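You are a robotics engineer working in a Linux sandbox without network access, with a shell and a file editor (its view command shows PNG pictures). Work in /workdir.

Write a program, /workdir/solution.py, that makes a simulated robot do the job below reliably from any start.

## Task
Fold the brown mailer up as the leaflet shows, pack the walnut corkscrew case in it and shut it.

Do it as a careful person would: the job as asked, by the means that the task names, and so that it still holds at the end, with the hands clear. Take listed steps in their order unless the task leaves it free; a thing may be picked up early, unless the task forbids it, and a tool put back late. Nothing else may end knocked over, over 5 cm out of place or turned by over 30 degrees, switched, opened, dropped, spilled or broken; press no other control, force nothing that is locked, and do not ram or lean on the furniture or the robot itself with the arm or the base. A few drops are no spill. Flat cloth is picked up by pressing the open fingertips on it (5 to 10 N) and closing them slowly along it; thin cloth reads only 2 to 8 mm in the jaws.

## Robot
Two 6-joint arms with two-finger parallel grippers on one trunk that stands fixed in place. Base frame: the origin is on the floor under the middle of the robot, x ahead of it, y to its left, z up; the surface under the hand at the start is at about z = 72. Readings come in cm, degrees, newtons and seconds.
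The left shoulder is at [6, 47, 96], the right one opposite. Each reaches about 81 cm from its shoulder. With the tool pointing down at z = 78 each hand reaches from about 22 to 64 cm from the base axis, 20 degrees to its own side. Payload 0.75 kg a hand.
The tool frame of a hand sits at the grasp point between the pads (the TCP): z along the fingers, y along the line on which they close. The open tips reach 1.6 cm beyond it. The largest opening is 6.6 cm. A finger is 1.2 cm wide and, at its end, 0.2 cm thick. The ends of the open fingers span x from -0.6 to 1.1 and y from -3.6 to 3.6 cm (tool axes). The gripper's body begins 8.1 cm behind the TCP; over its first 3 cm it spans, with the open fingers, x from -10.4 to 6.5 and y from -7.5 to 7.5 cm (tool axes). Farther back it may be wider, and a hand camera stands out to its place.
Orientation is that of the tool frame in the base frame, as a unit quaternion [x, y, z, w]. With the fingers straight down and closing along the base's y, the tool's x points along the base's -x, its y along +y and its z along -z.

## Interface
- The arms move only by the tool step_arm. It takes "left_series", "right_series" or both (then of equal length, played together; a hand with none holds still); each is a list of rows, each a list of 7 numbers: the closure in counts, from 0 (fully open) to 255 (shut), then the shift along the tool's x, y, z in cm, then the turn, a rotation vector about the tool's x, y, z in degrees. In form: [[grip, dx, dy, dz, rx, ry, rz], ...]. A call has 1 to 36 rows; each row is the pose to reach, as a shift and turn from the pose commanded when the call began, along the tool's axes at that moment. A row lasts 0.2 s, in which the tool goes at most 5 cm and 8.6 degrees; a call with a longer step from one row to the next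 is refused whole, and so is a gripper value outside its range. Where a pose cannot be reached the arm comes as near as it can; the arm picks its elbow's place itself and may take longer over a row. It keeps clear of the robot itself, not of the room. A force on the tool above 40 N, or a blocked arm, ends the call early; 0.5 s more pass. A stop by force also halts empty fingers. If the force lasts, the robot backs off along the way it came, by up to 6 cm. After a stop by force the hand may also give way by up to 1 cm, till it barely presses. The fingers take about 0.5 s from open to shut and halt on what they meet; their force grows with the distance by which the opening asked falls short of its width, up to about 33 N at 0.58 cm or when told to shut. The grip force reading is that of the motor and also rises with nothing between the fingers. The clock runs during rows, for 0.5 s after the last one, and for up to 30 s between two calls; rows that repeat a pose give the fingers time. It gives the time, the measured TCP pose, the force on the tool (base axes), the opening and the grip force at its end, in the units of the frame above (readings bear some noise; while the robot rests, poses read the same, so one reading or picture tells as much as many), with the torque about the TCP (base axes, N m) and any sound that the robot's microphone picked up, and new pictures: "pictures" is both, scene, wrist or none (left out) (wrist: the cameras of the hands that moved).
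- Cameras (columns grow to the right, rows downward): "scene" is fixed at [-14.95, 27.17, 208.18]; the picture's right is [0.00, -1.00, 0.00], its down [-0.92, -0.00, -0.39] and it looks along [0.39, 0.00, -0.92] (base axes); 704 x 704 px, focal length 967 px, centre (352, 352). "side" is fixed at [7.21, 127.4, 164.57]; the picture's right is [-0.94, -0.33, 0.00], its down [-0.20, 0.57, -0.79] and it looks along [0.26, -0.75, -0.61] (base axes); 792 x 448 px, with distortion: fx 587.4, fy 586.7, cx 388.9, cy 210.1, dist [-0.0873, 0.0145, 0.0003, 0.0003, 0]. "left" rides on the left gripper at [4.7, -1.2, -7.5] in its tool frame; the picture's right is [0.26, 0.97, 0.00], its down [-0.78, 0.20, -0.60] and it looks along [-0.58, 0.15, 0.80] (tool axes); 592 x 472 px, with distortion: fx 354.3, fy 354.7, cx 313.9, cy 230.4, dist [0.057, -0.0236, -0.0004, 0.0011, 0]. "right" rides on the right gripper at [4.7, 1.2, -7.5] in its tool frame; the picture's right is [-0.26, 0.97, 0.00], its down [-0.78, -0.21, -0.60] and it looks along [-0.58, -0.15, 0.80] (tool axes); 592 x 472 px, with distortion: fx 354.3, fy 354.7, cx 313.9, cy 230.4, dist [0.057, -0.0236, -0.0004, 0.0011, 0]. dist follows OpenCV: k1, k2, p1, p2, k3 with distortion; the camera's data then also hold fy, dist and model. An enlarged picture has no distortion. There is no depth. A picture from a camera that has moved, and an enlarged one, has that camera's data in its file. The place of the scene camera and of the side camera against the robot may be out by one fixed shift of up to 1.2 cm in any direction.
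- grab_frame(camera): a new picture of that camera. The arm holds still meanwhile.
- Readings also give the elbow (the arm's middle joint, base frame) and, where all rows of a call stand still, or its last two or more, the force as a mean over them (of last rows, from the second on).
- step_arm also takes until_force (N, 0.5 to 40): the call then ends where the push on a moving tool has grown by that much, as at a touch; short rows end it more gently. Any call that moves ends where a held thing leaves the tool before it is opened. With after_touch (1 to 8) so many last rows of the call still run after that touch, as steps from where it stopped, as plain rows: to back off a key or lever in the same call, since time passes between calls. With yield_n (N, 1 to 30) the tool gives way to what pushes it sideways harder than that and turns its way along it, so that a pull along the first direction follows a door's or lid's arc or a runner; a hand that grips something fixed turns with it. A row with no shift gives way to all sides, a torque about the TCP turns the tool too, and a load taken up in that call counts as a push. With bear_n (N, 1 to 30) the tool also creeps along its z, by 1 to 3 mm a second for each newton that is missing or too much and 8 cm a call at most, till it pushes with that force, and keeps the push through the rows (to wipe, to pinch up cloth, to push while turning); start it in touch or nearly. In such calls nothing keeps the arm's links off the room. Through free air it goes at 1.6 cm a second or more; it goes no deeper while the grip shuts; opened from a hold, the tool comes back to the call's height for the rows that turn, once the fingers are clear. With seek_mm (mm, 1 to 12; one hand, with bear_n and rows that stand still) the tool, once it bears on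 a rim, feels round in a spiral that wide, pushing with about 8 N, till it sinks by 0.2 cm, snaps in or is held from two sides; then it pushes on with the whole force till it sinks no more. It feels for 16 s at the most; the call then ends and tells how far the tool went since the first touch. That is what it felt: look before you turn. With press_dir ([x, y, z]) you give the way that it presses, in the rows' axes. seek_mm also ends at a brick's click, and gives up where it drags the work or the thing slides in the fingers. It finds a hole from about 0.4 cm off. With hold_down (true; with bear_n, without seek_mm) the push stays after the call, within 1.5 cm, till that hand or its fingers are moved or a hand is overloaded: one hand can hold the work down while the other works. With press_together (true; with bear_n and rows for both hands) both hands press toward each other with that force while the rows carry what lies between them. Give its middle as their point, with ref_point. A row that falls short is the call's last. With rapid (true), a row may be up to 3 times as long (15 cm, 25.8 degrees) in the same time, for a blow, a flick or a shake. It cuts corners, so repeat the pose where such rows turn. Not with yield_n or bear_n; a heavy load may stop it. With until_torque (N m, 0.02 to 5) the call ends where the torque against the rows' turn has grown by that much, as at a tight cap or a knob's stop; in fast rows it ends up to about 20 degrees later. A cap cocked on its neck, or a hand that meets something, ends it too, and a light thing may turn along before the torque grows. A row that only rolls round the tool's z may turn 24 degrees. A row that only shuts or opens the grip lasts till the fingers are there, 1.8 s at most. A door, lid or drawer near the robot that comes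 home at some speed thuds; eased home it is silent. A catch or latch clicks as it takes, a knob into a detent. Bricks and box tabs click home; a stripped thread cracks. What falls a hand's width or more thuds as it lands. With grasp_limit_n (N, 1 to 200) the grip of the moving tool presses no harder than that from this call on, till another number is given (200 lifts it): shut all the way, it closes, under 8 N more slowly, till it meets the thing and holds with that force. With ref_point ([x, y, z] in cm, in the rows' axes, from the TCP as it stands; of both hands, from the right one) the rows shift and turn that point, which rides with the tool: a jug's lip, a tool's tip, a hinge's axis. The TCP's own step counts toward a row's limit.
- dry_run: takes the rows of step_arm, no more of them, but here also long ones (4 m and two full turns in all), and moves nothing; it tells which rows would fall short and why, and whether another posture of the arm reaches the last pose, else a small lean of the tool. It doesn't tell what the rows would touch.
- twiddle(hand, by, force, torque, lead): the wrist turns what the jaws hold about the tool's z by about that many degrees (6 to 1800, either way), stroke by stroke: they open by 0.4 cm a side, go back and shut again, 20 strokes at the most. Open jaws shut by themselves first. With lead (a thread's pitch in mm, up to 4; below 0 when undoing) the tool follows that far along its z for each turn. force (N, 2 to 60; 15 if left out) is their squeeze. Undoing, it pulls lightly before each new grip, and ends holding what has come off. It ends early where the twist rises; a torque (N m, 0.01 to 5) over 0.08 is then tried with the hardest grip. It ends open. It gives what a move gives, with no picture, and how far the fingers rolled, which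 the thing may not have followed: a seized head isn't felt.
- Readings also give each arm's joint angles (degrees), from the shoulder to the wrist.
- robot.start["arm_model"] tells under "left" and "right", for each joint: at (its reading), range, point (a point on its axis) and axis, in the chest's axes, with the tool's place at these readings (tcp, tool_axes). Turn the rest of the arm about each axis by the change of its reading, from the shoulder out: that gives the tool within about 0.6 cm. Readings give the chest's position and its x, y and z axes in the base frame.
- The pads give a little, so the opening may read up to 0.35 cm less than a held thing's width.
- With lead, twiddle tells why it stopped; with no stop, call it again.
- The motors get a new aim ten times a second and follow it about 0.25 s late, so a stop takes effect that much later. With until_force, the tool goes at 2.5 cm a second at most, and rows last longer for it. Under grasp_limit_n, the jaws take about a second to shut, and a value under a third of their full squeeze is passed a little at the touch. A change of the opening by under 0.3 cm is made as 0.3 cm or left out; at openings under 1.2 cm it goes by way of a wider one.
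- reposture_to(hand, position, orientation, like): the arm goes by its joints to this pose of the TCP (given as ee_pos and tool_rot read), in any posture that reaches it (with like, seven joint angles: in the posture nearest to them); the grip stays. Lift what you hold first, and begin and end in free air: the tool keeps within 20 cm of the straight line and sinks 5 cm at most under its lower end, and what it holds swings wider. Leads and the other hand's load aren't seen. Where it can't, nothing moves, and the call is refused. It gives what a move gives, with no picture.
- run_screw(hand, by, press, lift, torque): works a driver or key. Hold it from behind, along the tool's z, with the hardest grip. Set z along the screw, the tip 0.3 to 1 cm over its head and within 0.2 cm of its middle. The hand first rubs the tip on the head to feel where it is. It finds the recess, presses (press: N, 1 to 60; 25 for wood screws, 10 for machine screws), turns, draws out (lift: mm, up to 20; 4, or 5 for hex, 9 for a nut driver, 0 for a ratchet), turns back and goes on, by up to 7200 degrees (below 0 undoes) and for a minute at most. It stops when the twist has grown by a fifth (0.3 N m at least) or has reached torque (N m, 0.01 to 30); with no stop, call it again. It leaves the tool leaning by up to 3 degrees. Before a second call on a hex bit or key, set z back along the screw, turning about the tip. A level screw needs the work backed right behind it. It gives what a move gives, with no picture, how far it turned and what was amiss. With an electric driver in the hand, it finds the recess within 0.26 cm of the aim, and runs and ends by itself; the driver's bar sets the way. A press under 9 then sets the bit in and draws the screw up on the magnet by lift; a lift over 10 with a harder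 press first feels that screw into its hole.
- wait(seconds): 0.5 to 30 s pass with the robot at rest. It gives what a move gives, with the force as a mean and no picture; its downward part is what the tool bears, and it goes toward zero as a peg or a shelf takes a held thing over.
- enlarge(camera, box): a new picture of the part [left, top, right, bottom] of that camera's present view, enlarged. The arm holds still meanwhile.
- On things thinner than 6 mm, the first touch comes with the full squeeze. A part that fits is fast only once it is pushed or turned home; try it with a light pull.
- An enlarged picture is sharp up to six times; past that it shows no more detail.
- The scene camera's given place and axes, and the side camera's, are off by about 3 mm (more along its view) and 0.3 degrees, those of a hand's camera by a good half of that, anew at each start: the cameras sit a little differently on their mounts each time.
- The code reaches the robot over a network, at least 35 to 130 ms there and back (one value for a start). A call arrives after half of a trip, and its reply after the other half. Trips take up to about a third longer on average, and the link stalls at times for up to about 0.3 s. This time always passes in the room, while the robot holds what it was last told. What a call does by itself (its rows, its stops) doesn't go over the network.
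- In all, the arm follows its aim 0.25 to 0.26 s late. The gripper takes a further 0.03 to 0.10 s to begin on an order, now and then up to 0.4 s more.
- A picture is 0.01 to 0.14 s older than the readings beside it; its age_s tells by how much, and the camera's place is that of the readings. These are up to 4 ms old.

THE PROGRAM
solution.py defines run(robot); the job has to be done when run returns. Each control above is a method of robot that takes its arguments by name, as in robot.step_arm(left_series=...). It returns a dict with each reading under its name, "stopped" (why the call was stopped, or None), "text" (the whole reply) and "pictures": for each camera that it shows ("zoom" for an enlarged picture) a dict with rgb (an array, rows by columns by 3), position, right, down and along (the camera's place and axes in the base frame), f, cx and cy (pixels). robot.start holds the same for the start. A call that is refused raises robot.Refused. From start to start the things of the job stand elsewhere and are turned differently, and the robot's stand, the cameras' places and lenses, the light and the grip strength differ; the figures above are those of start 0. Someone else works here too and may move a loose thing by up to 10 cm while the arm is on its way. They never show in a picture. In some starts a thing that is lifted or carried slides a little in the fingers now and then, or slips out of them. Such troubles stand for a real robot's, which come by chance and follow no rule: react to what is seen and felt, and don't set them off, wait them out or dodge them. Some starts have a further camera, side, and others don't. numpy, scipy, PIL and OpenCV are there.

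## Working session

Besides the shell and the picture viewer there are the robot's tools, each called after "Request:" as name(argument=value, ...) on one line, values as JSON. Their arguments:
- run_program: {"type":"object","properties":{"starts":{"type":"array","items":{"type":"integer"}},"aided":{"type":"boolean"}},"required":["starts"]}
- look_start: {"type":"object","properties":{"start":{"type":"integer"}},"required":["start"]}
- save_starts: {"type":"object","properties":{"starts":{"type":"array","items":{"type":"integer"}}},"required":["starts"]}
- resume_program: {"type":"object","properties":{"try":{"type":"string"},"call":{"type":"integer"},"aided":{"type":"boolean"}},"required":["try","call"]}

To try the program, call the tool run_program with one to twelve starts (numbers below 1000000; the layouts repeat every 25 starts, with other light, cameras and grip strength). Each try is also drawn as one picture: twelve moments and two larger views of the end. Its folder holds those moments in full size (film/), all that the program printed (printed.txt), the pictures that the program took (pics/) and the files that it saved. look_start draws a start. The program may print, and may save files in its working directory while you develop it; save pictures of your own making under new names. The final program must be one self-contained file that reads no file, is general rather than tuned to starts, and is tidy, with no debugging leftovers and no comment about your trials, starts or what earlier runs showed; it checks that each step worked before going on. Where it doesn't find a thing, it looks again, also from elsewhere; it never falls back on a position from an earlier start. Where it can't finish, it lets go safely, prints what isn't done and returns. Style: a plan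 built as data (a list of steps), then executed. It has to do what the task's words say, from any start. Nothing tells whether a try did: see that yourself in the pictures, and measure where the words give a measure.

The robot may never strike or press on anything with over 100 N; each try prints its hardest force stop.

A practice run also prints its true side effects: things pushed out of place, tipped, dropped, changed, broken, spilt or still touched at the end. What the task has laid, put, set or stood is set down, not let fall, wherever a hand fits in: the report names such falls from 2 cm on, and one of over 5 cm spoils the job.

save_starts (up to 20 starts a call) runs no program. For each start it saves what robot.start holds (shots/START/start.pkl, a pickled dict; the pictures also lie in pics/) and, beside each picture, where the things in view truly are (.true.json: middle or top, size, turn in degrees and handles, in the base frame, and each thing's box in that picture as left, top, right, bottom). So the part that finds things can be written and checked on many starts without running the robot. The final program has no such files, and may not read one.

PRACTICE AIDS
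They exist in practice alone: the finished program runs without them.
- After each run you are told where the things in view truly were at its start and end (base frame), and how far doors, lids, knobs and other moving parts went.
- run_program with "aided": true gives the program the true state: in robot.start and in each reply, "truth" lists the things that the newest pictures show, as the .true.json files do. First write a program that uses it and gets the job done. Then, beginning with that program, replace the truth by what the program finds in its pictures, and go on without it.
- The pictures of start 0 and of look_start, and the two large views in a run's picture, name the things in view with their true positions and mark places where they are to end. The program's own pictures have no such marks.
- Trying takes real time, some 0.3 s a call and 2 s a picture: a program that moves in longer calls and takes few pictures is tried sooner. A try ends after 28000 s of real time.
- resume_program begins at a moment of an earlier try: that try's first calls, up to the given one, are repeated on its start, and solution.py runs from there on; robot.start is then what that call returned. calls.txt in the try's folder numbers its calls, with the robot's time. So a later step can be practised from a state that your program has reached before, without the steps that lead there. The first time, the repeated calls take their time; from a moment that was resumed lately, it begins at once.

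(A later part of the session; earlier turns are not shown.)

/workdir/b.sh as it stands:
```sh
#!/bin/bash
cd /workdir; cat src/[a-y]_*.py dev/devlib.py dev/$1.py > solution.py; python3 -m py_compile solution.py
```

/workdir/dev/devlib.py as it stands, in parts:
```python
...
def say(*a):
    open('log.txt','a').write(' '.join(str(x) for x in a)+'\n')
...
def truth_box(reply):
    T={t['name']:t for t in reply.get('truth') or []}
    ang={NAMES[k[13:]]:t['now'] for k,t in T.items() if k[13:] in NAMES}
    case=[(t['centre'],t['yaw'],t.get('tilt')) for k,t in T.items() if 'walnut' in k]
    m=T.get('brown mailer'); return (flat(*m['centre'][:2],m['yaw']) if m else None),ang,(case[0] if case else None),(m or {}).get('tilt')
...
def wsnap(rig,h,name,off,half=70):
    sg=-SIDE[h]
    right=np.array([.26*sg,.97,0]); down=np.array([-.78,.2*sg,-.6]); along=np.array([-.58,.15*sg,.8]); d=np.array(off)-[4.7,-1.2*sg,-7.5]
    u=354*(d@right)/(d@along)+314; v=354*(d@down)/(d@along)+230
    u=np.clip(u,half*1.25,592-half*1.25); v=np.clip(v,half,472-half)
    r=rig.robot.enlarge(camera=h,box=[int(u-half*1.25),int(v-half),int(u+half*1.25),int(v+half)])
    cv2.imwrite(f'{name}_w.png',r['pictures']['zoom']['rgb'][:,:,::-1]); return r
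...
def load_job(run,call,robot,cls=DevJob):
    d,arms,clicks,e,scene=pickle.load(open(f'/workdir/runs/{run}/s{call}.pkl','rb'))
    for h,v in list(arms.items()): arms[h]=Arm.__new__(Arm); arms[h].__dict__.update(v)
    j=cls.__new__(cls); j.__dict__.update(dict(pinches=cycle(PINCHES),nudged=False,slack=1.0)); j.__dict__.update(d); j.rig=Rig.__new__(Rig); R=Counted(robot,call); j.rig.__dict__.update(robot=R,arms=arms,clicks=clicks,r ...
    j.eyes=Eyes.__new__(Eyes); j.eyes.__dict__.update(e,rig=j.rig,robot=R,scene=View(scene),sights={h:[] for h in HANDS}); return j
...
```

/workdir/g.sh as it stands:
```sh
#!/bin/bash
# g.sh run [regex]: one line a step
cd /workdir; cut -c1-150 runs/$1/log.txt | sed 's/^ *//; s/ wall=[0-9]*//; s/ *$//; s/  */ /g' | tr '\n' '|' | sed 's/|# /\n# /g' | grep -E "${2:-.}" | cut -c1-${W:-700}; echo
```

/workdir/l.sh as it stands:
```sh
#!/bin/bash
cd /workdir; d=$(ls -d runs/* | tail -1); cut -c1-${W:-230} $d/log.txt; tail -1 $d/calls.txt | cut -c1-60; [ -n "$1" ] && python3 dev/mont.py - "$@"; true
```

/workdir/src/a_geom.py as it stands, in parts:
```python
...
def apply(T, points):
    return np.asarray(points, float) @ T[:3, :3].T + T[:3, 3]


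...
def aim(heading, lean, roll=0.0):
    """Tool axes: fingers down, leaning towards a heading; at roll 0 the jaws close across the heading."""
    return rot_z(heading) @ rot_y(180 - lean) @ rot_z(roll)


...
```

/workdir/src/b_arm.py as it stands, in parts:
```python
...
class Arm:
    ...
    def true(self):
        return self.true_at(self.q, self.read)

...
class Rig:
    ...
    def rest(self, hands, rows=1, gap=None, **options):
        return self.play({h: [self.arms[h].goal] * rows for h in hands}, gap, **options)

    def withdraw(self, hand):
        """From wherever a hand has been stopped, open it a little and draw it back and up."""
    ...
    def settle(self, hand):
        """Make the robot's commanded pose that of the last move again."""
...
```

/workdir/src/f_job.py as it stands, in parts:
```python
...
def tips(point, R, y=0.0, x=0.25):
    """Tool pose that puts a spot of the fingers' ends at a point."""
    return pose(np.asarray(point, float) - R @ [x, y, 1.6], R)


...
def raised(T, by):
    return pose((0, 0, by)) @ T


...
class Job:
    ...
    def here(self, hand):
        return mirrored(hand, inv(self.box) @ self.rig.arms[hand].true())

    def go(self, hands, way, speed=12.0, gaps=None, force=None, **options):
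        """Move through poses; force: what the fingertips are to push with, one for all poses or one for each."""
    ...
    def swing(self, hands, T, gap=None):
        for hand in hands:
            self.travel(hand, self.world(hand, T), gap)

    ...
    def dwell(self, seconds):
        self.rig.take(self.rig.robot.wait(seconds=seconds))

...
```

```bash
cd /workdir && W=420 ./g.sh 068_start10 'lid|tuck|LEFT' | tail -9; echo; W=600 ./g.sh 068_start19 'close the lid|press the lid|LEFT'; echo; W=800 ./g.sh 068_start7 'tuck|close the lid|press the lid|LEFT|for the lid'
```

```text
# lift the lid t=201 call=149|held R(0.1 -0.2 -0.1) g6.6 F17 F=89 rfe=-19 @35.9,6.1 -86|lifted L(0.1 -0.2 -0.0) g6.6 F27 H(0.1 -0.2 -0.1) B=5 F=89 lid=5 rfe=-19 @35.8,6.1 -86|rolled L(0.0 -0.2 0.2) g6.6 F17 H(0.1 -0.2 -0.1) B=8 F=89 lw=3 lid=7 rfe=-19 @35.8,6.1 -86|past L(0.0 -0.1 -0.0) g6.6 F17 H(0.1 -0.2 -0.1) B=28 F=89 lw=9 lid=13 rfe=-19 @35.8,6.1 -86|up L(0.3 -0.1 0.1) g6.6 F15 H(0.1 -0.2 -0.1) B=76 F=89 lw=7 li
# raise the back wall t=248 call=172|held R(0.1 0.1 -0.1) g6.6 F18 B=38 F=89 rfe=-19 @35.7,6.0 -87|upright L(-0.1 -0.1 -0.1) g0.0 F16 H(0.1 0.1 -0.1) B=114 F=89 lid=8 rfe=-19 @35.6,6.0 -86|over L(0.7 -1.2 1.3) g0.0 F33 H(0.1 0.1 -0.1) B=143 F=87 lbe=-10 lid=20 rbe=-10 rfe=-19 @35.6,6.0 -86|off H(0.1 0.0 -0.0) B=89 F=85 lbe=-15 lid=9 rbe=-15 rfe=-19 @35.5,6.0 -86|=> lbe=-15 @35.4,5.9 -86
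# set the mailer square for the ears and side walls t=290 call=192|gripped R(-0.1 0.0 0.0) g0.2 F14 B=87 F=89 lid=8 rbe=-15 rfe=-19 @35.3,6.1 -85|=> B=87 F=89 lid=8 rbe=-15 rfe=-19 @37.6,2.9 -89
# pack the case t=667 call=383|took R(-0.2 0.1 0.1) g4.8 F5 lbe=89 @37.2,3.5 -88|above R(0.3 -0.2 -0.2) g4.8 F11 @37.2,3.5 -88|in R(-0.1 0.6 0.6) g4.7 F13 lbe=89 lid=-0 @37.4,3.6 -88|down R(0.0 0.5 0.2) g4.7 F11 lbe=89 lid=-8 @37.4,3.6 -88|open R(0.1 0.6 0.2) g5.6 F7 lbe=89 lid=-10 @37.1,3.5 -88|off lid=-2 @37.4,3.3 -85|=> lid=-2 @37.4,3.3 -85 ([37.8, 3.3, 73.7], -86.0, 0)
# set the mailer square for the lid t=692 call=399|gripped R(0.1 0.0 -0.0) g0.2 F10 @37.3,3.2 -85|=> @39.4,1.6 -90 ([39.8, 1.5, 73.7], -91.0, 0)
# fold the tuck flap t=776 call=446|held L(-0.6 -0.1 -0.6) g6.6 F13 @38.7,1.7 -90|gripped R(-0.2 0.1 -0.0) g0.2 F5 H(-0.6 -0.1 -0.6) @38.7,1.7 -90|over R(-0.1 -0.5 -0.2) g0.2 F16 H(-0.7 0.0 -0.6) lid=20 tuck=90 @39.4,1.6 -86|dwelt R(-0.1 -0.5 -0.3) g0.2 F11 H(-0.7 0.0 -0.6) lid=20 tuck=90 @39.5,1.7 -86|back R(-0.3 -0.2 -0.1) g0.2 F2 H(-0.7 0.0 -0.6) lid=6 tuck=50 @39.4,1.7 -86|off H(-0.7 0.0 -0.6) lid=6 tuck=50 @39.4
# close the lid t=823 call=465|held L(-0.3 0.2 -0.3) g6.6 F16 lid=6 @39.4,1.6 -86 t1|at R(-0.2 0.0 0.0) g4.6 F8 H(-0.2 0.2 -0.3) lid=6 @39.4,1.7 -86|pushed R(0.1 0.4 -0.1) g3.9 F19 H(-0.5 0.1 -0.5) lid=26 tuck=119 @39.4,1.7 -86|TXT stopped in row 8 (right hand): the held thing left the tool; the commanded pose is now the measured one|pinched R(0.4 -0.1 -0.6) g2.6 F15 H(-0.5 0.1 -0.6) lid=24 tuck=133 @39.3,1.5 -87|ent
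# press the lid home t=861 call=486|pressed R(0.2 -0.1 -0.2) g0.0 F14 lid=91 tuck=88 @39.2,1.4 -87|off lid=91 tuck=88 @39.3,1.4 -87|=> @39.3,1.4 -87|LEFT [] t=882|


# close the lid t=905 call=476|held L(-0.5 -0.1 -0.6) g6.6 F14 @40.1,2.6 -88|at R(-0.1 -0.3 -0.3) g4.6 F5 H(-0.6 -0.1 -0.6) @40.1,2.6 -88|pushed R(0.5 0.8 -0.8) g3.7 F7 H(-0.9 -0.3 -0.8) lid=18 tuck=125 @40.1,2.6 -88|pinched R(1.1 0.9 -0.7) g2.7 F21 H(-0.7 -0.6 -1.0) lid=22 tuck=140 @39.7,2.2 -89|entered R(0.8 0.7 -0.4) g2.8 F6 H(-1.1 -0.9 -1.8) lid=74 tuck=137 @39.6,2.3 -90|pressed R(0.6 -0.2 -1.1) g5.0 F6 H(-1.1 -0.9 -1.8) lid=91 tuck=88 @38.6,2.3 -89|off H(-1.2 -0.9 -1.8) lid=91 tuck=88 @38.6,2.3 -89|=> @38.6,2.3 -89 ([39.4, 2.4, 73.7], -93.0, 0)
# press the lid home t=941 call=496|pressed R(0.4 0.3 -0.1) g0.0 F18 lid=91 tuck=88 @38.7,2.4 -90|off lid=91 tuck=88 @38.7,2.5 -90|=> @38.7,2.5 -90|LEFT [] t=962|


# set the mailer square for the lid t=781 call=418|gripped R(-0.1 0.0 0.0) g0.2 F12 @38.9,2.4 -87|=> @40.5,1.4 -91 ([41.1, 1.1, 73.7], -93.0, 0)
# fold the left wing t=831 call=448|gripped R(-0.0 -0.3 -0.3) g0.2 F16 @40.1,1.6 -94|over L(0.6 0.1 0.2) g0.0 F15 H(0.0 -0.8 -0.3) lw=172 lid=1 tuck=-2 @39.9,1.5 -93|off H(0.1 -0.5 -0.3) lw=98 @39.9,1.5 -93|=> lw=98 @40.0,1.5 -94
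# fold the tuck flap t=863 call=465|held L(-0.3 0.0 -0.2) g6.6 F19 @40.0,1.5 -94|gripped R(-0.0 0.1 -0.1) g0.2 F11 H(-0.3 -0.0 -0.2) @40.0,1.5 -93|over R(-0.0 -0.2 0.0) g0.2 F20 H(-0.5 0.1 -0.4) lid=17 tuck=94 @40.7,1.5 -90|dwelt R(-0.1 -0.1 -0.1) g0.2 F13 H(-0.6 0.1 -0.4) lid=18 tuck=94 @40.8,1.5 -90|back R(-0.2 -0.1 0.0) g0.2 F3 H(-0.6 0.1 -0.4) lid=4 tuck=52 @40.7,1.5 -91|off H(-0.6 0.1 -0.4) lid=4 tuck=52 @40.7,1.5 -91|=> lid=4 tuck=52 @40.7,1.5 -91 ([41.2, 1.3, 73.7], -93.0, 0)
# close the lid t=910 call=483|held L(-0.5 0.0 -0.4) g6.6 F16 @40.7,1.5 -91|at R(-0.1 -0.2 -0.1) g4.6 F4 H(-0.5 0.0 -0.4) @40.7,1.5 -91|pushed R(0.6 0.8 -0.6) g3.7 F9 H(-0.5 0.0 -0.4) lid=16 tuck=124 @40.7,1.5 -91|TXT stopped in row 9 (right hand): the held thing left the tool; the commanded pose is now the measured one|pinched R(1.1 0.9 0.1) g2.6 F22 H(-0.6 0.0 -0.6) lid=15 tuck=139 @40.1,1.2 -94 t1|entered R(0.2 0.6 0.7) g2.6 F7 H(-0.6 0.0 -0.6) lid=65 tuck=141 @40.1,1.2 -94|pressed R(0.4 0.2 0.1) g5.1 F8 H(-0.6 0.0 -0.6) lid=80 tuck=76 @40.0,1.2 -94|off H(-0.6 0.0 -0.6) lid=40 tuck=78 @40.0,1.2 -95|=> lid=40 tuck=78 @40.0,1.2 -95 ([40.6, 0.9, 73.7], -97.0, 0)
# close the lid t=947 call=503|held L(-0.5 -0.0 -0.4) g6.6 F15 @40.0,1.2 -95|at R(-0.3 -0.0 0.4) g4.6 F4 H(-0.5 -0.0 -0.4) @40.0,1.2 -95|pushed R(0.7 1.5 0.0) g3.7 F8 H(-0.6 -0.2 -0.5) lid=50 tuck=126 @40.4,1.0 -91|TXT stopped in row 10 (right hand): the held thing left the tool; the commanded pose is now the measured one|pinched R(1.1 1.0 -0.5) g2.7 F12 H(-0.6 -0.2 -0.5) lid=56 tuck=131 @40.7,0.8 -89|entered R(0.8 0.9 -0.3) g2.7 F6 H(-0.6 -0.2 -0.5) lid=76 tuck=129 @40.6,0.9 -90|pressed R(0.6 0.3 -0.6) g5.0 F7 H(-0.6 -0.2 -0.5) lid=87 tuck=93 @40.5,0.9 -91|off H(-0.6 -0.2 -0.5) lid=46 tuck=82 @40.5,0.9 -91|=> tuck=82 @40.5,0.9 -91 ([41.1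, 0.6, 73.7], -93.0, 0)
# press the lid home t=982 call=523|pressed R(1.4 -0.9 -2.3) g0.0 F8 lid=67 tuck=87 @42.8,0.6 -87|off lid=44 @43.3,0.9 -88|=> @43.3,0.9 -88 ([43.6, 0.7, 73.7], -91.0, 0)|LEFT [] t=1002|
```

```bash
cd /workdir && for s in 3 9 10 13 4 7 19 23; do echo "== $s"; W=330 ./g.sh 068_start$s 'loosen'; done
```

```text
== 3
# loosen the front wall t=110 call=81|pinched L(0.0 -0.4 0.0) g3.6 F16 @35.7,5.1 -86|FAIL <run_path>.Failed: the fingers slipped off the wall|=> @36.0,5.5 -87
# loosen the front wall t=129 call=95|pinched L(0.4 -0.9 0.0) g0.0 F21 @37.3,5.2 -88|FAIL <run_path>.Failed: the fingers slipped off the wall|=> @36.7,5.5 -88
# loosen the front wall t=168 call=121|pinched L(0.1 -0.8 0.0) g3.9 F23 @35.7,6.5 -84|FAIL <run_path>.Failed: the fingers slipped off the wall|=> @36.1,6.8 -85
# loosen the front wall t=186 call=135|pinched L(-0.1 -0.1 -0.0) g4.5 F16 @36.1,6.8 -85|tilted L(-0.1 0.2 0.0) g0.0 F15 @35.3,6.9 -85|off @35.3,6.9 -85|=> @35.3,6.9 -85
# loosen the front wall t=428 call=248|TXT stopped in row 3 (left hand): the force on the tool passed its limit at 40 N (the readings are from after the stop); the commanded pose is n|FAIL <run_path>.Failed: stopped in row 3 (left hand): the force on the tool passed its limit at 40 N (the readings are from after the stop); the c
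# set the mailer square for the front and back walls t=526 call=300|=> B=85 lw=16 @34.2,6.6 -91|LEFT ['set the mailer square for the front and back walls', 'loosen the front wall'] t=547|

== 9
# loosen the front wall t=150 call=110|pinched L(0.1 -0.3 0.0) g3.3 F16 @36.7,4.0 -82|FAIL <run_path>.Failed: the fingers slipped off the wall|=> @37.0,4.3 -83
# loosen the front wall t=187 call=136|pinched L(0.2 -0.8 0.1) g0.0 F19 @36.8,4.4 -87|FAIL <run_path>.Failed: the fingers slipped off the wall|=> @36.2,4.7 -87
# loosen the front wall t=224 call=160|pinched L(0.1 -0.8 0.0) g3.4 F22 @35.3,4.5 -86|FAIL <run_path>.Failed: the fingers slipped off the wall|=> @35.5,4.7 -86
# loosen the front wall t=242 call=174|pinched L(0.0 -0.5 0.1) g0.0 F20 @37.1,4.7 -87|FAIL <run_path>.Failed: the fingers slipped off the wall|=> @36.5,5.1 -87
# loosen the front wall t=280 call=198|TXT stopped in row 3 (left hand): the force on the tool passed its limit at 40 N (the readings are from after the stop); the commanded pose is n|FAIL <run_path>.Failed: stopped in row 3 (left hand): the force on the tool passed its limit at 40 N (the readings are from after the stop); the c
# loosen the front wall t=316 call=224|pinched L(0.2 -1.1 0.1) g3.1 F19 @35.2,4.3 -85|FAIL <run_path>.Failed: the fingers slipped off the wall|=> @35.6,4.6 -86
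# loosen the front wall t=334 call=238|pinched L(-0.1 -0.2 0.0) g3.7 F20 @36.0,4.6 -86|FAIL <run_path>.Failed: the fingers slipped off the wall|=> @36.2,4.8 -87
# loosen the front wall t=371 call=264|TXT stopped in row 2 (left hand): the force on the tool passed its limit at 40 N (the readings are from after the stop); the commanded pose is n|FAIL <run_path>.Failed: stopped in row 2 (left hand): the force on the tool passed its limit at 40 N (the readings are from after the stop); the c

== 10
# loosen the front wall t=127 call=114|pinched L(-0.1 -0.1 -0.0) g4.9 F18 @36.0,6.5 -86|tilted L(0.8 -0.4 1.5) g4.4 F29 F=51 @36.2,6.3 -86|off F=22 @36.1,6.3 -86|=> @36.1,6.3 -86

== 13
# loosen the front wall t=122 call=96|pinched L(-0.1 -0.1 -0.0) g4.5 F15 @36.6,5.2 -86|tilted L(0.1 0.0 0.1) g0.0 F16 F=6 @36.5,5.4 -87|off F=6 @36.5,5.4 -87|=> @36.5,5.4 -87
# loosen the front wall t=303 call=186|pinched L(-0.0 -0.0 -0.0) g4.5 F18 @36.3,5.2 -84 t1|tilted L(1.0 -0.3 1.6) g4.4 F26 B=54 F=56 lid=17 @36.4,5.0 -85|off B=70 F=23 lid=18 @38.6,4.7 -87|=> lid=18 @38.6,4.7 -87

== 4
# loosen the front wall t=112 call=93|pinched L(-0.1 -0.3 -0.0) g4.6 F16 @36.4,5.2 -84|tilted L(-0.1 0.2 0.0) g0.0 F16 F=6 @36.3,5.3 -84|off F=6 @36.3,5.3 -84|=> @36.3,5.3 -84
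# set the mailer square for the front and back walls t=447 call=261|TXT stopped in row 9 (left hand): the force on the tool passed its limit at 45 N (the readings are from after the stop); the commanded pose is n|FAIL <run_path>.Failed: stopped in row 9 (left hand): the force on the tool passed its limit at 45 N (the readings ar

== 7
# loosen the front wall t=104 call=76|pinched L(-0.1 -0.1 -0.0) g4.2 F16 @36.9,4.6 -86|FAIL <run_path>.Failed: the fingers slipped off the wall|=> @37.4,4.7 -86
# loosen the front wall t=142 call=99|TXT stopped in row 5 (left hand): the force on the tool passed its limit at 40 N (the readings are from after the stop); the commanded pose is n|FAIL <run_path>.Failed: stopped in row 5 (left hand): the force on the tool passed its limit at 40 N (the readings are from after the stop); the co
# loosen the front wall t=159 call=110|pinched L(0.0 -0.6 -0.1) g4.3 F21 @35.7,5.6 -86|tilted L(1.0 -0.7 1.7) g4.1 F31 F=50 @36.1,5.4 -86|off F=20 @36.1,5.4 -86|=> F=20 @36.1,5.4 -86

== 19
# loosen the front wall t=122 call=85|pinched L(-0.0 -0.3 -0.0) g4.9 F19 @36.3,5.5 -87|FAIL <run_path>.Failed: the fingers slipped off the wall|=> @36.5,5.2 -87
# loosen the front wall t=141 call=98|pinched L(-0.2 -0.1 -0.0) g5.1 F20 @36.3,5.2 -87|TXT stopped in row 4 (left hand): the force on the tool passed its limit at 40 N (the readings are from after the stop); the commanded pose is n|FAIL <run_path>.Failed: stopped in row 4 (left hand): the force on the tool passed its limit at 40
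# loosen the front wall t=180 call=122|pinched L(0.0 -0.9 0.0) g4.1 F25 @36.0,6.1 -85|FAIL <run_path>.Failed: the fingers slipped off the wall|=> @37.2,5.9 -86
# loosen the front wall t=220 call=144|pinched L(-0.3 -0.3 0.0) g4.6 F17 @36.3,6.0 -85|tilted L(0.8 -0.4 1.5) g4.2 F30 F=50 @36.8,5.7 -86|off F=20 @36.6,5.6 -86|=> F=20 @36.6,5.6 -86

== 23
# loosen the front wall t=92 call=74|pinched L(-0.2 -0.0 -0.1) g4.5 F18 @35.2,4.4 -85|tilted L(0.7 -0.4 1.6) g4.3 F29 F=51 @35.2,4.4 -85|off F=23 @35.1,4.4 -85|=> @35.1,4.4 -85
```

```bash
cd /workdir && grep -n "def loosen" -A26 dev/f_job_060.py | cut -c1-170; cat dev/e34.py | head -50; ls runs/068_start3/pics | head -40; cat dev/mont.py
```

```text
190:    def loosen(self, hand, crease, outward, span, tilt, roll=90, low=2.5):
191-        """Pinch a flat panel between its crease and its far edge and tilt the hand, so that the panel stays a little raised."""
192-        hands, press = (hand,), (0, 0, -10)
193-        wide, along = min(span + 1.4, OPEN), rot_z(outward)[:, 0]
194-
195-        def pinned(angle, gap, inside=0.0):
196-            return tips(np.r_[crease, CARD] - inside * along, aim(outward + 180, -angle, roll), np.sign(roll) * (gap / 2 + 0.2))
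197-
198-        T = pinned(-low, wide, (wide - span) / 2 + 0.05)
199-        self.swing(hands, raised(T, 7), wide)
200-        self.go(hands, raised(T, 0.5), 9, free=True)
201-        self.go(hands, T, 3, force=(0, 0, -5))
202-        self.go(hands, [pinned(-low, span - 0.35)] * 5, 3, 0, force=press, grasp_limit_n=20)
203-        self.note("pinched", hands)
204-        gap = self.rig.arms[hand].gap
205-        self.go(hands, [pinned(a, gap) for a in np.linspace(-low, tilt, 7)[1:]], 6, force=press)
206-        self.note("tilted", hands)
207-        self.dwell(5)
208-        self.note("dwelt", hands)
209-        self.go(hands, pinned(0.7 * tilt, gap), 6, force=(0, 0, -5))
210-        self.note("eased", hands)
211-        self.go(hands, [raised(pinned(0.6 * tilt, gap), 0.5)] + [raised(pinned(0.55 * tilt, gap + 1, 0.3), 0.6)] * 2, 3, [0, gap + 1, gap + 1], grasp_limit_n=200)
212-        self.note("opened", hands)
213-        self.go(hands, [raised(pinned(0.4 * tilt, gap + 1, 0.3), 2), raised(pinned(5, gap + 1), 7)], 9, free=True)
214-        self.angles["front"] = 25
215-        self.note("off", hands)
216-
def run(robot):
    st=os.getcwd().split('start')[-1]; call={'3':77,'10':97,'22':109}[st]
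    j=load_job('061_start'+st,call,robot); j.marks=False; hand='left'; hands=(hand,); arm=j.rig.arms[hand]; first=True
    crease,outward,span,roll=(4.5,-5.15),-90,4.8,90; wide,along=6.2,rot_z(outward)[:,0]
    def pinned(angle,gap,inside=0.0): return tips(np.r_[crease,CARD]-inside*along,aim(outward+180,-angle,roll),np.sign(roll)*(gap/2+0.2))
    for force in (10,6):
      out=[]
      for low in (0.5,1.5,2.5,3.5,4.5,5.5):
        press=(0,0,-force); T=pinned(-low,wide,0.75)
        if first: j.swing(hands,raised(T,3),wide); first=False
        j.go(hands,raised(T,0.5),9,wide,free=True,grasp_limit_n=200)
        j.go(hands,T,3,force=(0,0,-5))
        try: j.go(hands,[pinned(-low,span-0.35)]*5,3,0,force=press,grasp_limit_n=20); g0=arm.gap
        except Failed:
            out.append(f'{low}: stop {arm.gap:.1f} {arm.force.round()}'); j.rig.withdraw(hand); j.rig.settle(hand); j.box=j.D@truth_box(j.rig.reply)[0]; first=True; continue
        E=inv(j.box@pinned(-low,4.45))@arm.true()
        j.go(hands,[pinned(a,4.45) for a in (0,3,6)],6,force=press); j.dwell(1); g1=arm.gap
        B,ang,_,_=truth_box(j.rig.reply)
        out.append(f"{low}: {g0:.1f}>{g1:.1f} F{ang.get('front',-9):.0f} r{rotvec(E[:3,:3])[0]:.1f}")
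        j.go(hands,pinned(0,4.45),6,force=(0,0,-5))
        j.go(hands,[raised(pinned(0,wide,.75),1.5)]*2,4,wide,grasp_limit_n=200); j.box=j.D@truth_box(j.rig.reply)[0]
      say(force,' | '.join(out))
000_left.json
000_left.png
000_right.json
000_right.png
000_scene.json
000_scene.png
000_side.json
000_side.png
002_scene.json
002_scene.png
003_zoom.json
003_zoom.png
007_left.json
007_left.png
010_left.json
010_left.png
012_left.json
012_left.png
014_left.json
014_left.png
017_left.json
017_left.png
019_scene.json
019_scene.png
020_zoom.json
020_zoom.png
021_scene.json
021_scene.png
022_zoom.json
022_zoom.png
025_right.json
025_right.png
028_right.json
028_right.png
030_right.json
030_right.png
033_right.json
033_right.png
035_right.json
035_right.png
import sys,glob,cv2,numpy as np
d=sorted(glob.glob('/workdir/runs/*'))[-1] if sys.argv[1]=='-' else '/workdir/runs/'+sys.argv[1]
fs=sorted(f for p in sys.argv[4:] for f in glob.glob(d+'/'+p)); cols=int(sys.argv[2]); W=int(sys.argv[3]); ims=[]
for f in fs:
    im=cv2.imread(f); im=cv2.resize(im,(W,int(im.shape[0]*W/im.shape[1])),interpolation=cv2.INTER_AREA)
    im=(255*(im/255.)**0.75).astype(np.uint8)
    cv2.putText(im,f.split('/')[-1][:-4],(4,16),0,.5,(0,255,255),1); ims.append(im)
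H=max(i.shape[0] for i in ims); ims=[np.pad(i,((0,H-i.shape[0]),(0,0),(0,0))) for i in ims]
while len(ims)%cols: ims.append(0*ims[0])
cv2.imwrite('/workdir/v/a.png',np.vstack([np.hstack(ims[i:i+cols]) for i in range(0,len(ims),cols)]))
```

```bash
cd /workdir && cat > dev/e35.py <<'EOF'
def run(robot):
    st=os.getcwd().split('start')[-1]; call={'3':81,'9':110,'7':76,'19':85}[st]
    j=load_job('068_start'+st,call,robot); j.marks=False; hand='left'; hands=(hand,); arm=j.rig.arms[hand]; first=True
    def outer(angle,gap,y=0.0,z=0.0): return tips((4.0,y-9.95,z),aim(90,-angle,90),-gap/2)
    def pinned(angle,gap): return tips((4.0,-5.15+.3,0.1),aim(90,-angle,90),gap/2+0.2)
    n=0
    for G,force in ((4.7,7),(4.5,7),(4.95,7)):
      out=[]
      for t in (-1.5,0.5,2.5):
       try:
        T=outer(-7,G,-0.7)
        if first: j.swing(hands,raised(T,3),G); first=False
        j.go(hands,raised(T,0.5),9,G,free=True,grasp_limit_n=200)
        j.go(hands,[T,outer(-7,G,0.3),outer(-7,G,0.3)],2.5,force=[(0,0,-3),(0,1.5,-3),(0,1.5,-3)]); g=arm.gap
        a=apply(j.here(hand),(0.25,-g/2,1.6))
        j.go(hands,[outer(t,G,0.3)]*2,3,force=(0,0,-force),spin=12)
        b=apply(j.here(hand),(0.25,-g/2,1.6)); c=apply(j.here(hand),(0.25,g/2,1.6))
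        if n<2: wsnap(j.rig,hand,f'{n}a',(0,2.3,1.6),40)
        n+=1
        j.rig.rest(hands,6,0,grasp_limit_n=15); g0=arm.gap
        j.go(hands,[pinned(a_,4.45) for a_ in (4,8,12)],6,force=(0,0,-force)); j.dwell(1); g1=arm.gap
        B,ang,_,_=truth_box(j.rig.reply)
        out.append(f"{t}: g{g:.2f} y{a[1]:.2f} z{a[2]:.2f} then zo{b[2]:.2f} zi{c[2]:.2f} {g0:.2f}>{g1:.2f} F{ang.get('front',-9):.0f} f{np.linalg.norm(arm.force):.0f}")
        j.go(hands,pinned(0,4.45),6,force=(0,0,-5))
        j.go(hands,[raised(outer(-7,G,-0.3),1.5)]*2,4,5.4,grasp_limit_n=200)
       except Failed:
        out.append(f'{t}: stop {arm.gap:.1f} {arm.force.round()}'); j.rig.withdraw(hand); j.rig.settle(hand); first=True
       j.box=j.D@truth_box(j.rig.reply)[0]
      say(G,force,' | '.join(out))
EOF
./b.sh e35
```

```text
(no output)
```

Request:
resume_program(try="068_start3", call=81, aided=true)

```text
start 3: the program ran to its end; ended at 179 s after 36 calls; force stops 0; side effects: none; picture: runs/069_start3/film.png
truly, at the start (base frame, cm): brown mailer middle [37.5, 12.0, 72.1], turned -67.0 degrees; walnut corkscrew case middle [50.6, -14.5, 73.4], turned -172.0 degrees; brown mailer inside top [37.9, 12.2, 72.3], turned -67.0 degrees; brown mailer left back ear middle [40.1, 24.8, 72.1], turned to 0.0 degrees (shut 90.0, open 0.0); brown mailer left lid wing middle [47.6, 26.6, 72.1], turned to 0.0 degrees (shut 90.0, open 0.0); brown mailer left outer wall middle [33.1, 22.3, 72.1], turned to -0.0 degrees (shut 90.0, open 0.0); brown mailer left wall top middle [32.0, 24.9, 72.1], turned to -0.0 degrees (shut 90.0, open 0.0); brown mailer back wall middle [44.5, 15.0, 72.1], turned to -0.0 degrees (shut 90.0, open 0.0); brown mailer left inner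 wall middle [31.0, 27.3, 72.1], turned to 0.0 degrees (shut 90.0, open 0.0); brown mailer lid middle [51.3, 17.9, 72.1], turned to -0.0 degrees (shut 90.0, open 0.0); brown mailer right front ear middle [34.9, -0.7, 72.1], turned to -0.0 degrees (shut 90.0, open 0.0); brown mailer tuck flap middle [57.7, 20.7, 72.1], turned to 0.0 degrees (shut 90.0, open 0.0); brown mailer left front ear middle [26.5, 18.9, 72.1], turned to -0.0 degrees (shut 90.0, open 0.0); brown mailer right inner wall middle [44.1, -3.3, 72.1], turned to 0.0 degrees (shut 90.0, open 0.0); brown mailer right wall top middle [43.1, -0.8, 72.1], turned to 0.0 degrees (shut 90.0, open 0.0); brown mailer right outer wall middle [42.0, 1.7, 72.1], turned to -0.0 degrees (shut 90.0, open 0.0)
truly, at the end (base frame, cm): brown mailer middle [34.0, 5.3, 72.2], turned -85.0 degrees; walnut corkscrew case middle [60.8, -19.1, 73.4], turned 180.0 degrees; brown mailer inside top [34.4, 5.3, 72.3], turned -85.0 degrees; brown mailer front wall middle [26.5, 4.6, 72.2], turned to -0.0 degrees (shut 90.0, open 0.0); brown mailer left front ear middle [25.7, 15.3, 72.2], turned to 0.1 degrees (shut 90.0, open 0.0); brown mailer left outer wall middle [33.0, 16.5, 72.2], turned to 0.0 degrees (shut 90.0, open 0.0); brown mailer left wall top middle [32.8, 19.2, 72.2], turned to 0.7 degrees (shut 90.0, open 0.0); brown mailer left inner wall middle [32.5, 21.8, 72.2], turned to -0.0 degrees (shut 90.0, open 0.0); brown mailer right front ear middle [27.5, -6.0, 72.2], turned to 0.3 degrees (shut 90.0, open 0.0); brown mailer back wall middle [41.5, 5.9, 72.1], turned to 0.0 degrees (shut 90.0, open 0.0); brown mailer left back ear middle [40.4, 16.6, 72.2], turned to 0.1 degrees (shut 90.0, open 0.0); brown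 mailer right outer wall middle [34.9, -6.0, 72.2], turned to 0.1 degrees (shut 90.0, open 0.0); brown mailer right wall top middle [35.2, -8.7, 72.2], turned to 0.7 degrees (shut 90.0, open 0.0); brown mailer right back ear middle [42.3, -4.8, 72.2], turned to 0.1 degrees (shut 90.0, open 0.0); brown mailer right inner wall middle [35.4, -11.3, 72.2], turned to -0.0 degrees (shut 90.0, open 0.0); brown mailer left lid wing middle [48.2, 15.9, 72.2], turned to 0.0 degrees (shut 90.0, open 0.0)
truly, parts that move: brown mailer left back ear turns from 90 (shut) to 0 (open) degrees: 0 at the start, 0 to 0.1 on the way, 0.1 at the end; brown mailer left lid wing turns from 90 (shut) to 0 (open) degrees: 0 at the start, 0 to 0 on the way, 0 at the end; brown mailer left outer wall turns from 90 (shut) to 0 (open) degrees: -0 at the start, -0 to 0.2 on the way, 0 at the end; brown mailer left wall top turns from 90 (shut) to 0 (open) degrees: -0 at the start, -0 to 0.7 on the way, 0.7 at the end; brown mailer back wall turns from 90 (shut) to 0 (open) degrees: -0 at the start, -0 to -0 on the way, 0 at the end; brown mailer left inner wall turns from 90 (shut) to 0 (open) degrees: 0 at the start, 0 to 0 on the way, -0 at the end; brown mailer lid turns from 90 (shut) to 0 (open) degrees: -0 at the start, -0 to -0 on the way, 0 at the end; brown mailer right front ear turns from 90 (shut) to 0 (open) degrees: -0 at the start, -0 to 0.3 on the way, 0.3 at the end
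```

```bash
cd /workdir && W=400 ./l.sh 2 450 '*_w.png'
```

```text
      TXT left hand out of reach, approached as far as the arm can: row 2 (row 2: the arm would meet the robot's body; short by 1.6 cm and 1.0 degrees)
      TXT left hand out of reach, approached as far as the arm can: row 4 (row 4: the arm would meet the robot's body; short by 0.4 cm and 0.0 degrees)
4.7 7 -1.5: g4.77 y-10.72 z0.04 then zo0.18 zi0.29 3.78>3.50 F12 f23 | 0.5: stop 4.7 [ 2. -4.  2.] | 2.5: stop 4.7 [ 2. -1.  5.]
      TXT left hand out of reach, approached as far as the arm can: row 4 (row 4: the arm would meet the robot's body; short by 0.6 cm and 0.0 degrees)
      TXT left hand out of reach, approached as far as the arm can: row 1 (row 1: the arm would meet the robot's body; short by 1.4 cm and 0.0 degrees)
      TXT left hand out of reach, approached as far as the arm can: row 4 (row 4: the arm would meet the robot's body; short by 0.4 cm and 0.0 degrees)
4.5 7 -1.5: stop 4.5 [ 0. -1.  4.] | 0.5: stop 4.5 [ 1. -2.  5.] | 2.5: stop 4.5 [ 1. -1.  4.]
      TXT left hand out of reach, approached as far as the arm can: row 4 (row 4: the arm would meet the robot's body; short by 0.7 cm and 0.0 degrees)
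      TXT left hand out of reach, approached as far as the arm can: row 4 (row 4: the arm would meet the robot's body; short by 0.6 cm and 0.0 degrees)
      TXT left hand out of reach, approached as far as the arm can: row 1 (row 1: the arm would meet the robot's body; short by 1.4 cm and 0.0 degrees)
4.95 7 -1.5: stop 5.0 [ 0. -2.  5.] | 0.5: stop 5.0 [-0. -2.  5.] | 2.5: stop 5.0 [ 0. -3.  5.]
117 179.1 s reposture_to
```

```bash
cd /workdir && cat dev/feas.py | head -40; python3 - <<'EOF'
import json,glob
E=json.load(open('/workdir/dev/edges.json'))
print(E)
for s in range(25):
    f=glob.glob(f'/workdir/shots/{s}/pics/*scene*.true.json')+glob.glob(f'/workdir/shots/{s}/*scene*.true.json')
    T=json.load(open(f[0])); T=T if isinstance(T,list) else T.get('things',T)
    o=[(t['name'][:14],t.get('centre') or t.get('top'),t.get('yaw'),t.get('size')) for t in T if 'leaflet' in t['name']]
    print(s,o)
EOF
```

```text
"""feasible places of the steps: python3 dev/feas.py 'name part' ..."""
import sys; names=sys.argv[1:]; sys.argv=sys.argv[:1]
exec(open('/workdir/dev/fake2.py').read())
import copy
f=Fake(); f.start=pickle.load(open('/workdir/shots/2/start.pkl','rb'))
j=FJ(f); J[:]=[j]; j.box=flat(34.5,4.5,-88); j.case=flat(60,-19,0); j.edge=-25; PL=[j.box]; j.rig.swing({h:parked(h) for h in HANDS})
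states={}
def begin(s,name):
    TAG[:]=[name]; states[name]=(copy.deepcopy((j.box,j.angles,j.holder,j.case)),{h:copy.deepcopy(a.__dict__) for h,a in j.rig.arms.items()})
FJ.begin=begin; plan=make_plan(j); execute(j,plan)
S.find_route=lambda arm,goal,*a:[goal]
Job.obstacles=lambda s,h:None
def play(rig,paths,gaps=None,free=False,**o):
    for h,p in paths.items():
        a=rig.arms[h]
        for i,q in enumerate(p):
            if not SW[0]:
                W['dq']=max(W['dq'],np.abs(q-a.goal).max()); least('q5',q[4])
                if i%3==0 or i==len(p)-1:
                    P=apply(a.forward(q),GRIPPER); least('plat',np.hypot(np.maximum(P[:,0]-14,0),np.maximum(P[:,2]-87,0)).min())
            a.goal=a.q=q
        a.read=a.forward(q); g=gaps.get(h) if isinstance(gaps,dict) else gaps
        if g is not None: a.gap=a.opening=float(np.ravel(g)[-1])
        if a.gap==0: a.gap=4.65
    SW[0]=0; return True
LE=[0]; rc=Arm.reach
def reach(a,T):
    a.leant=0; q=rc(a,T); LE[0]=max(LE[0],a.leant); return q
Arm.reach=reach
SW=[0]; sp=S.Rig.swing_path
def swing_path(r,h,c): SW[0]=1; return c
S.Rig.swing_path=swing_path; S.Rig.play=play
for step in plan:
    if step.name not in states or 'square' in step.name or not any(n in step.name for n in names): continue
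    (box,ang,holder,case),arms=states[step.name]; x0,y0=box[:2,3]; yaw0=round(yaw_of(box))
    out=[]
    for dx in (1.5,0,-1.5):
        row=''
        for dyaw in (-6,0,6):
            for dy in (4.4,2.2,0,-2.2):
[-17.75, -22.75, -23.25, -28.75, -28.0, -23.0, -13.0, -18.25, -29.0, -21.75, -33.5, -19.0, -28.0, -23.5, -28.5, -12.25, -22.75, -13.5, -28.0, -18.25, -22.0, -22.5, -26.5, -28.25, -23.0]
0 []
1 []
2 []
3 []
4 []
5 []
6 []
7 []
8 []
9 []
10 []
11 []
12 []
13 []
14 []
15 []
16 []
17 []
18 []
19 []
20 []
21 []
22 [('mailer leaflet', [60.6, 43.2, 85.3], -86.0, [42.0, 19.3, 26.5])]
23 []
24 [('mailer leaflet', [65.5, 42.2, 85.3], -96.0, [42.0, 19.3, 26.5])]
```

```bash
cd /workdir && sed -n 40,60p dev/feas.py; ./b.sh none; python3 dev/feas.py 'raise the front' 'lift the lid' 'raise the back' 2>&1 | cut -c1-260
```

```text
            for dy in (4.4,2.2,0,-2.2):
                j.box=flat(x0+dx,y0+dy,yaw0+dyaw); j.angles=dict(ang); j.holder=None; j.case=case; W.update(W0); LE[0]=0
                for h,a in j.rig.arms.items(): a.__dict__.update(copy.deepcopy(arms[h])); a.braced=False; a.range=a.range+[3,-3]
                try: step.act(); c='p' if W['plat']<3.3 else 'q' if W['q5']<10 or W['dq']>18 else '#' if LE[0]==0 else str(min(9,int(LE[0])))
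                except Failed as e: c='l' if 'left' in str(e) else 'r'
                row+=c
            row+='  '
        out.append(row)
    print('| '.join(out),step.name,x0,y0,yaw0)
####  1###  2###  | ####  ####  pppp  | ####  pppp  pppp   raise the front wall 34.5 4.5 -88
1148  0#02  ####  | ##14  ###0  ####  | pppp  ####  ####   lift the lid 34.5 4.5 -88
3589  ##03  ####  | #247  ####  ####  | ##13  ####  ####   raise the back wall 34.5 4.5 -88
```

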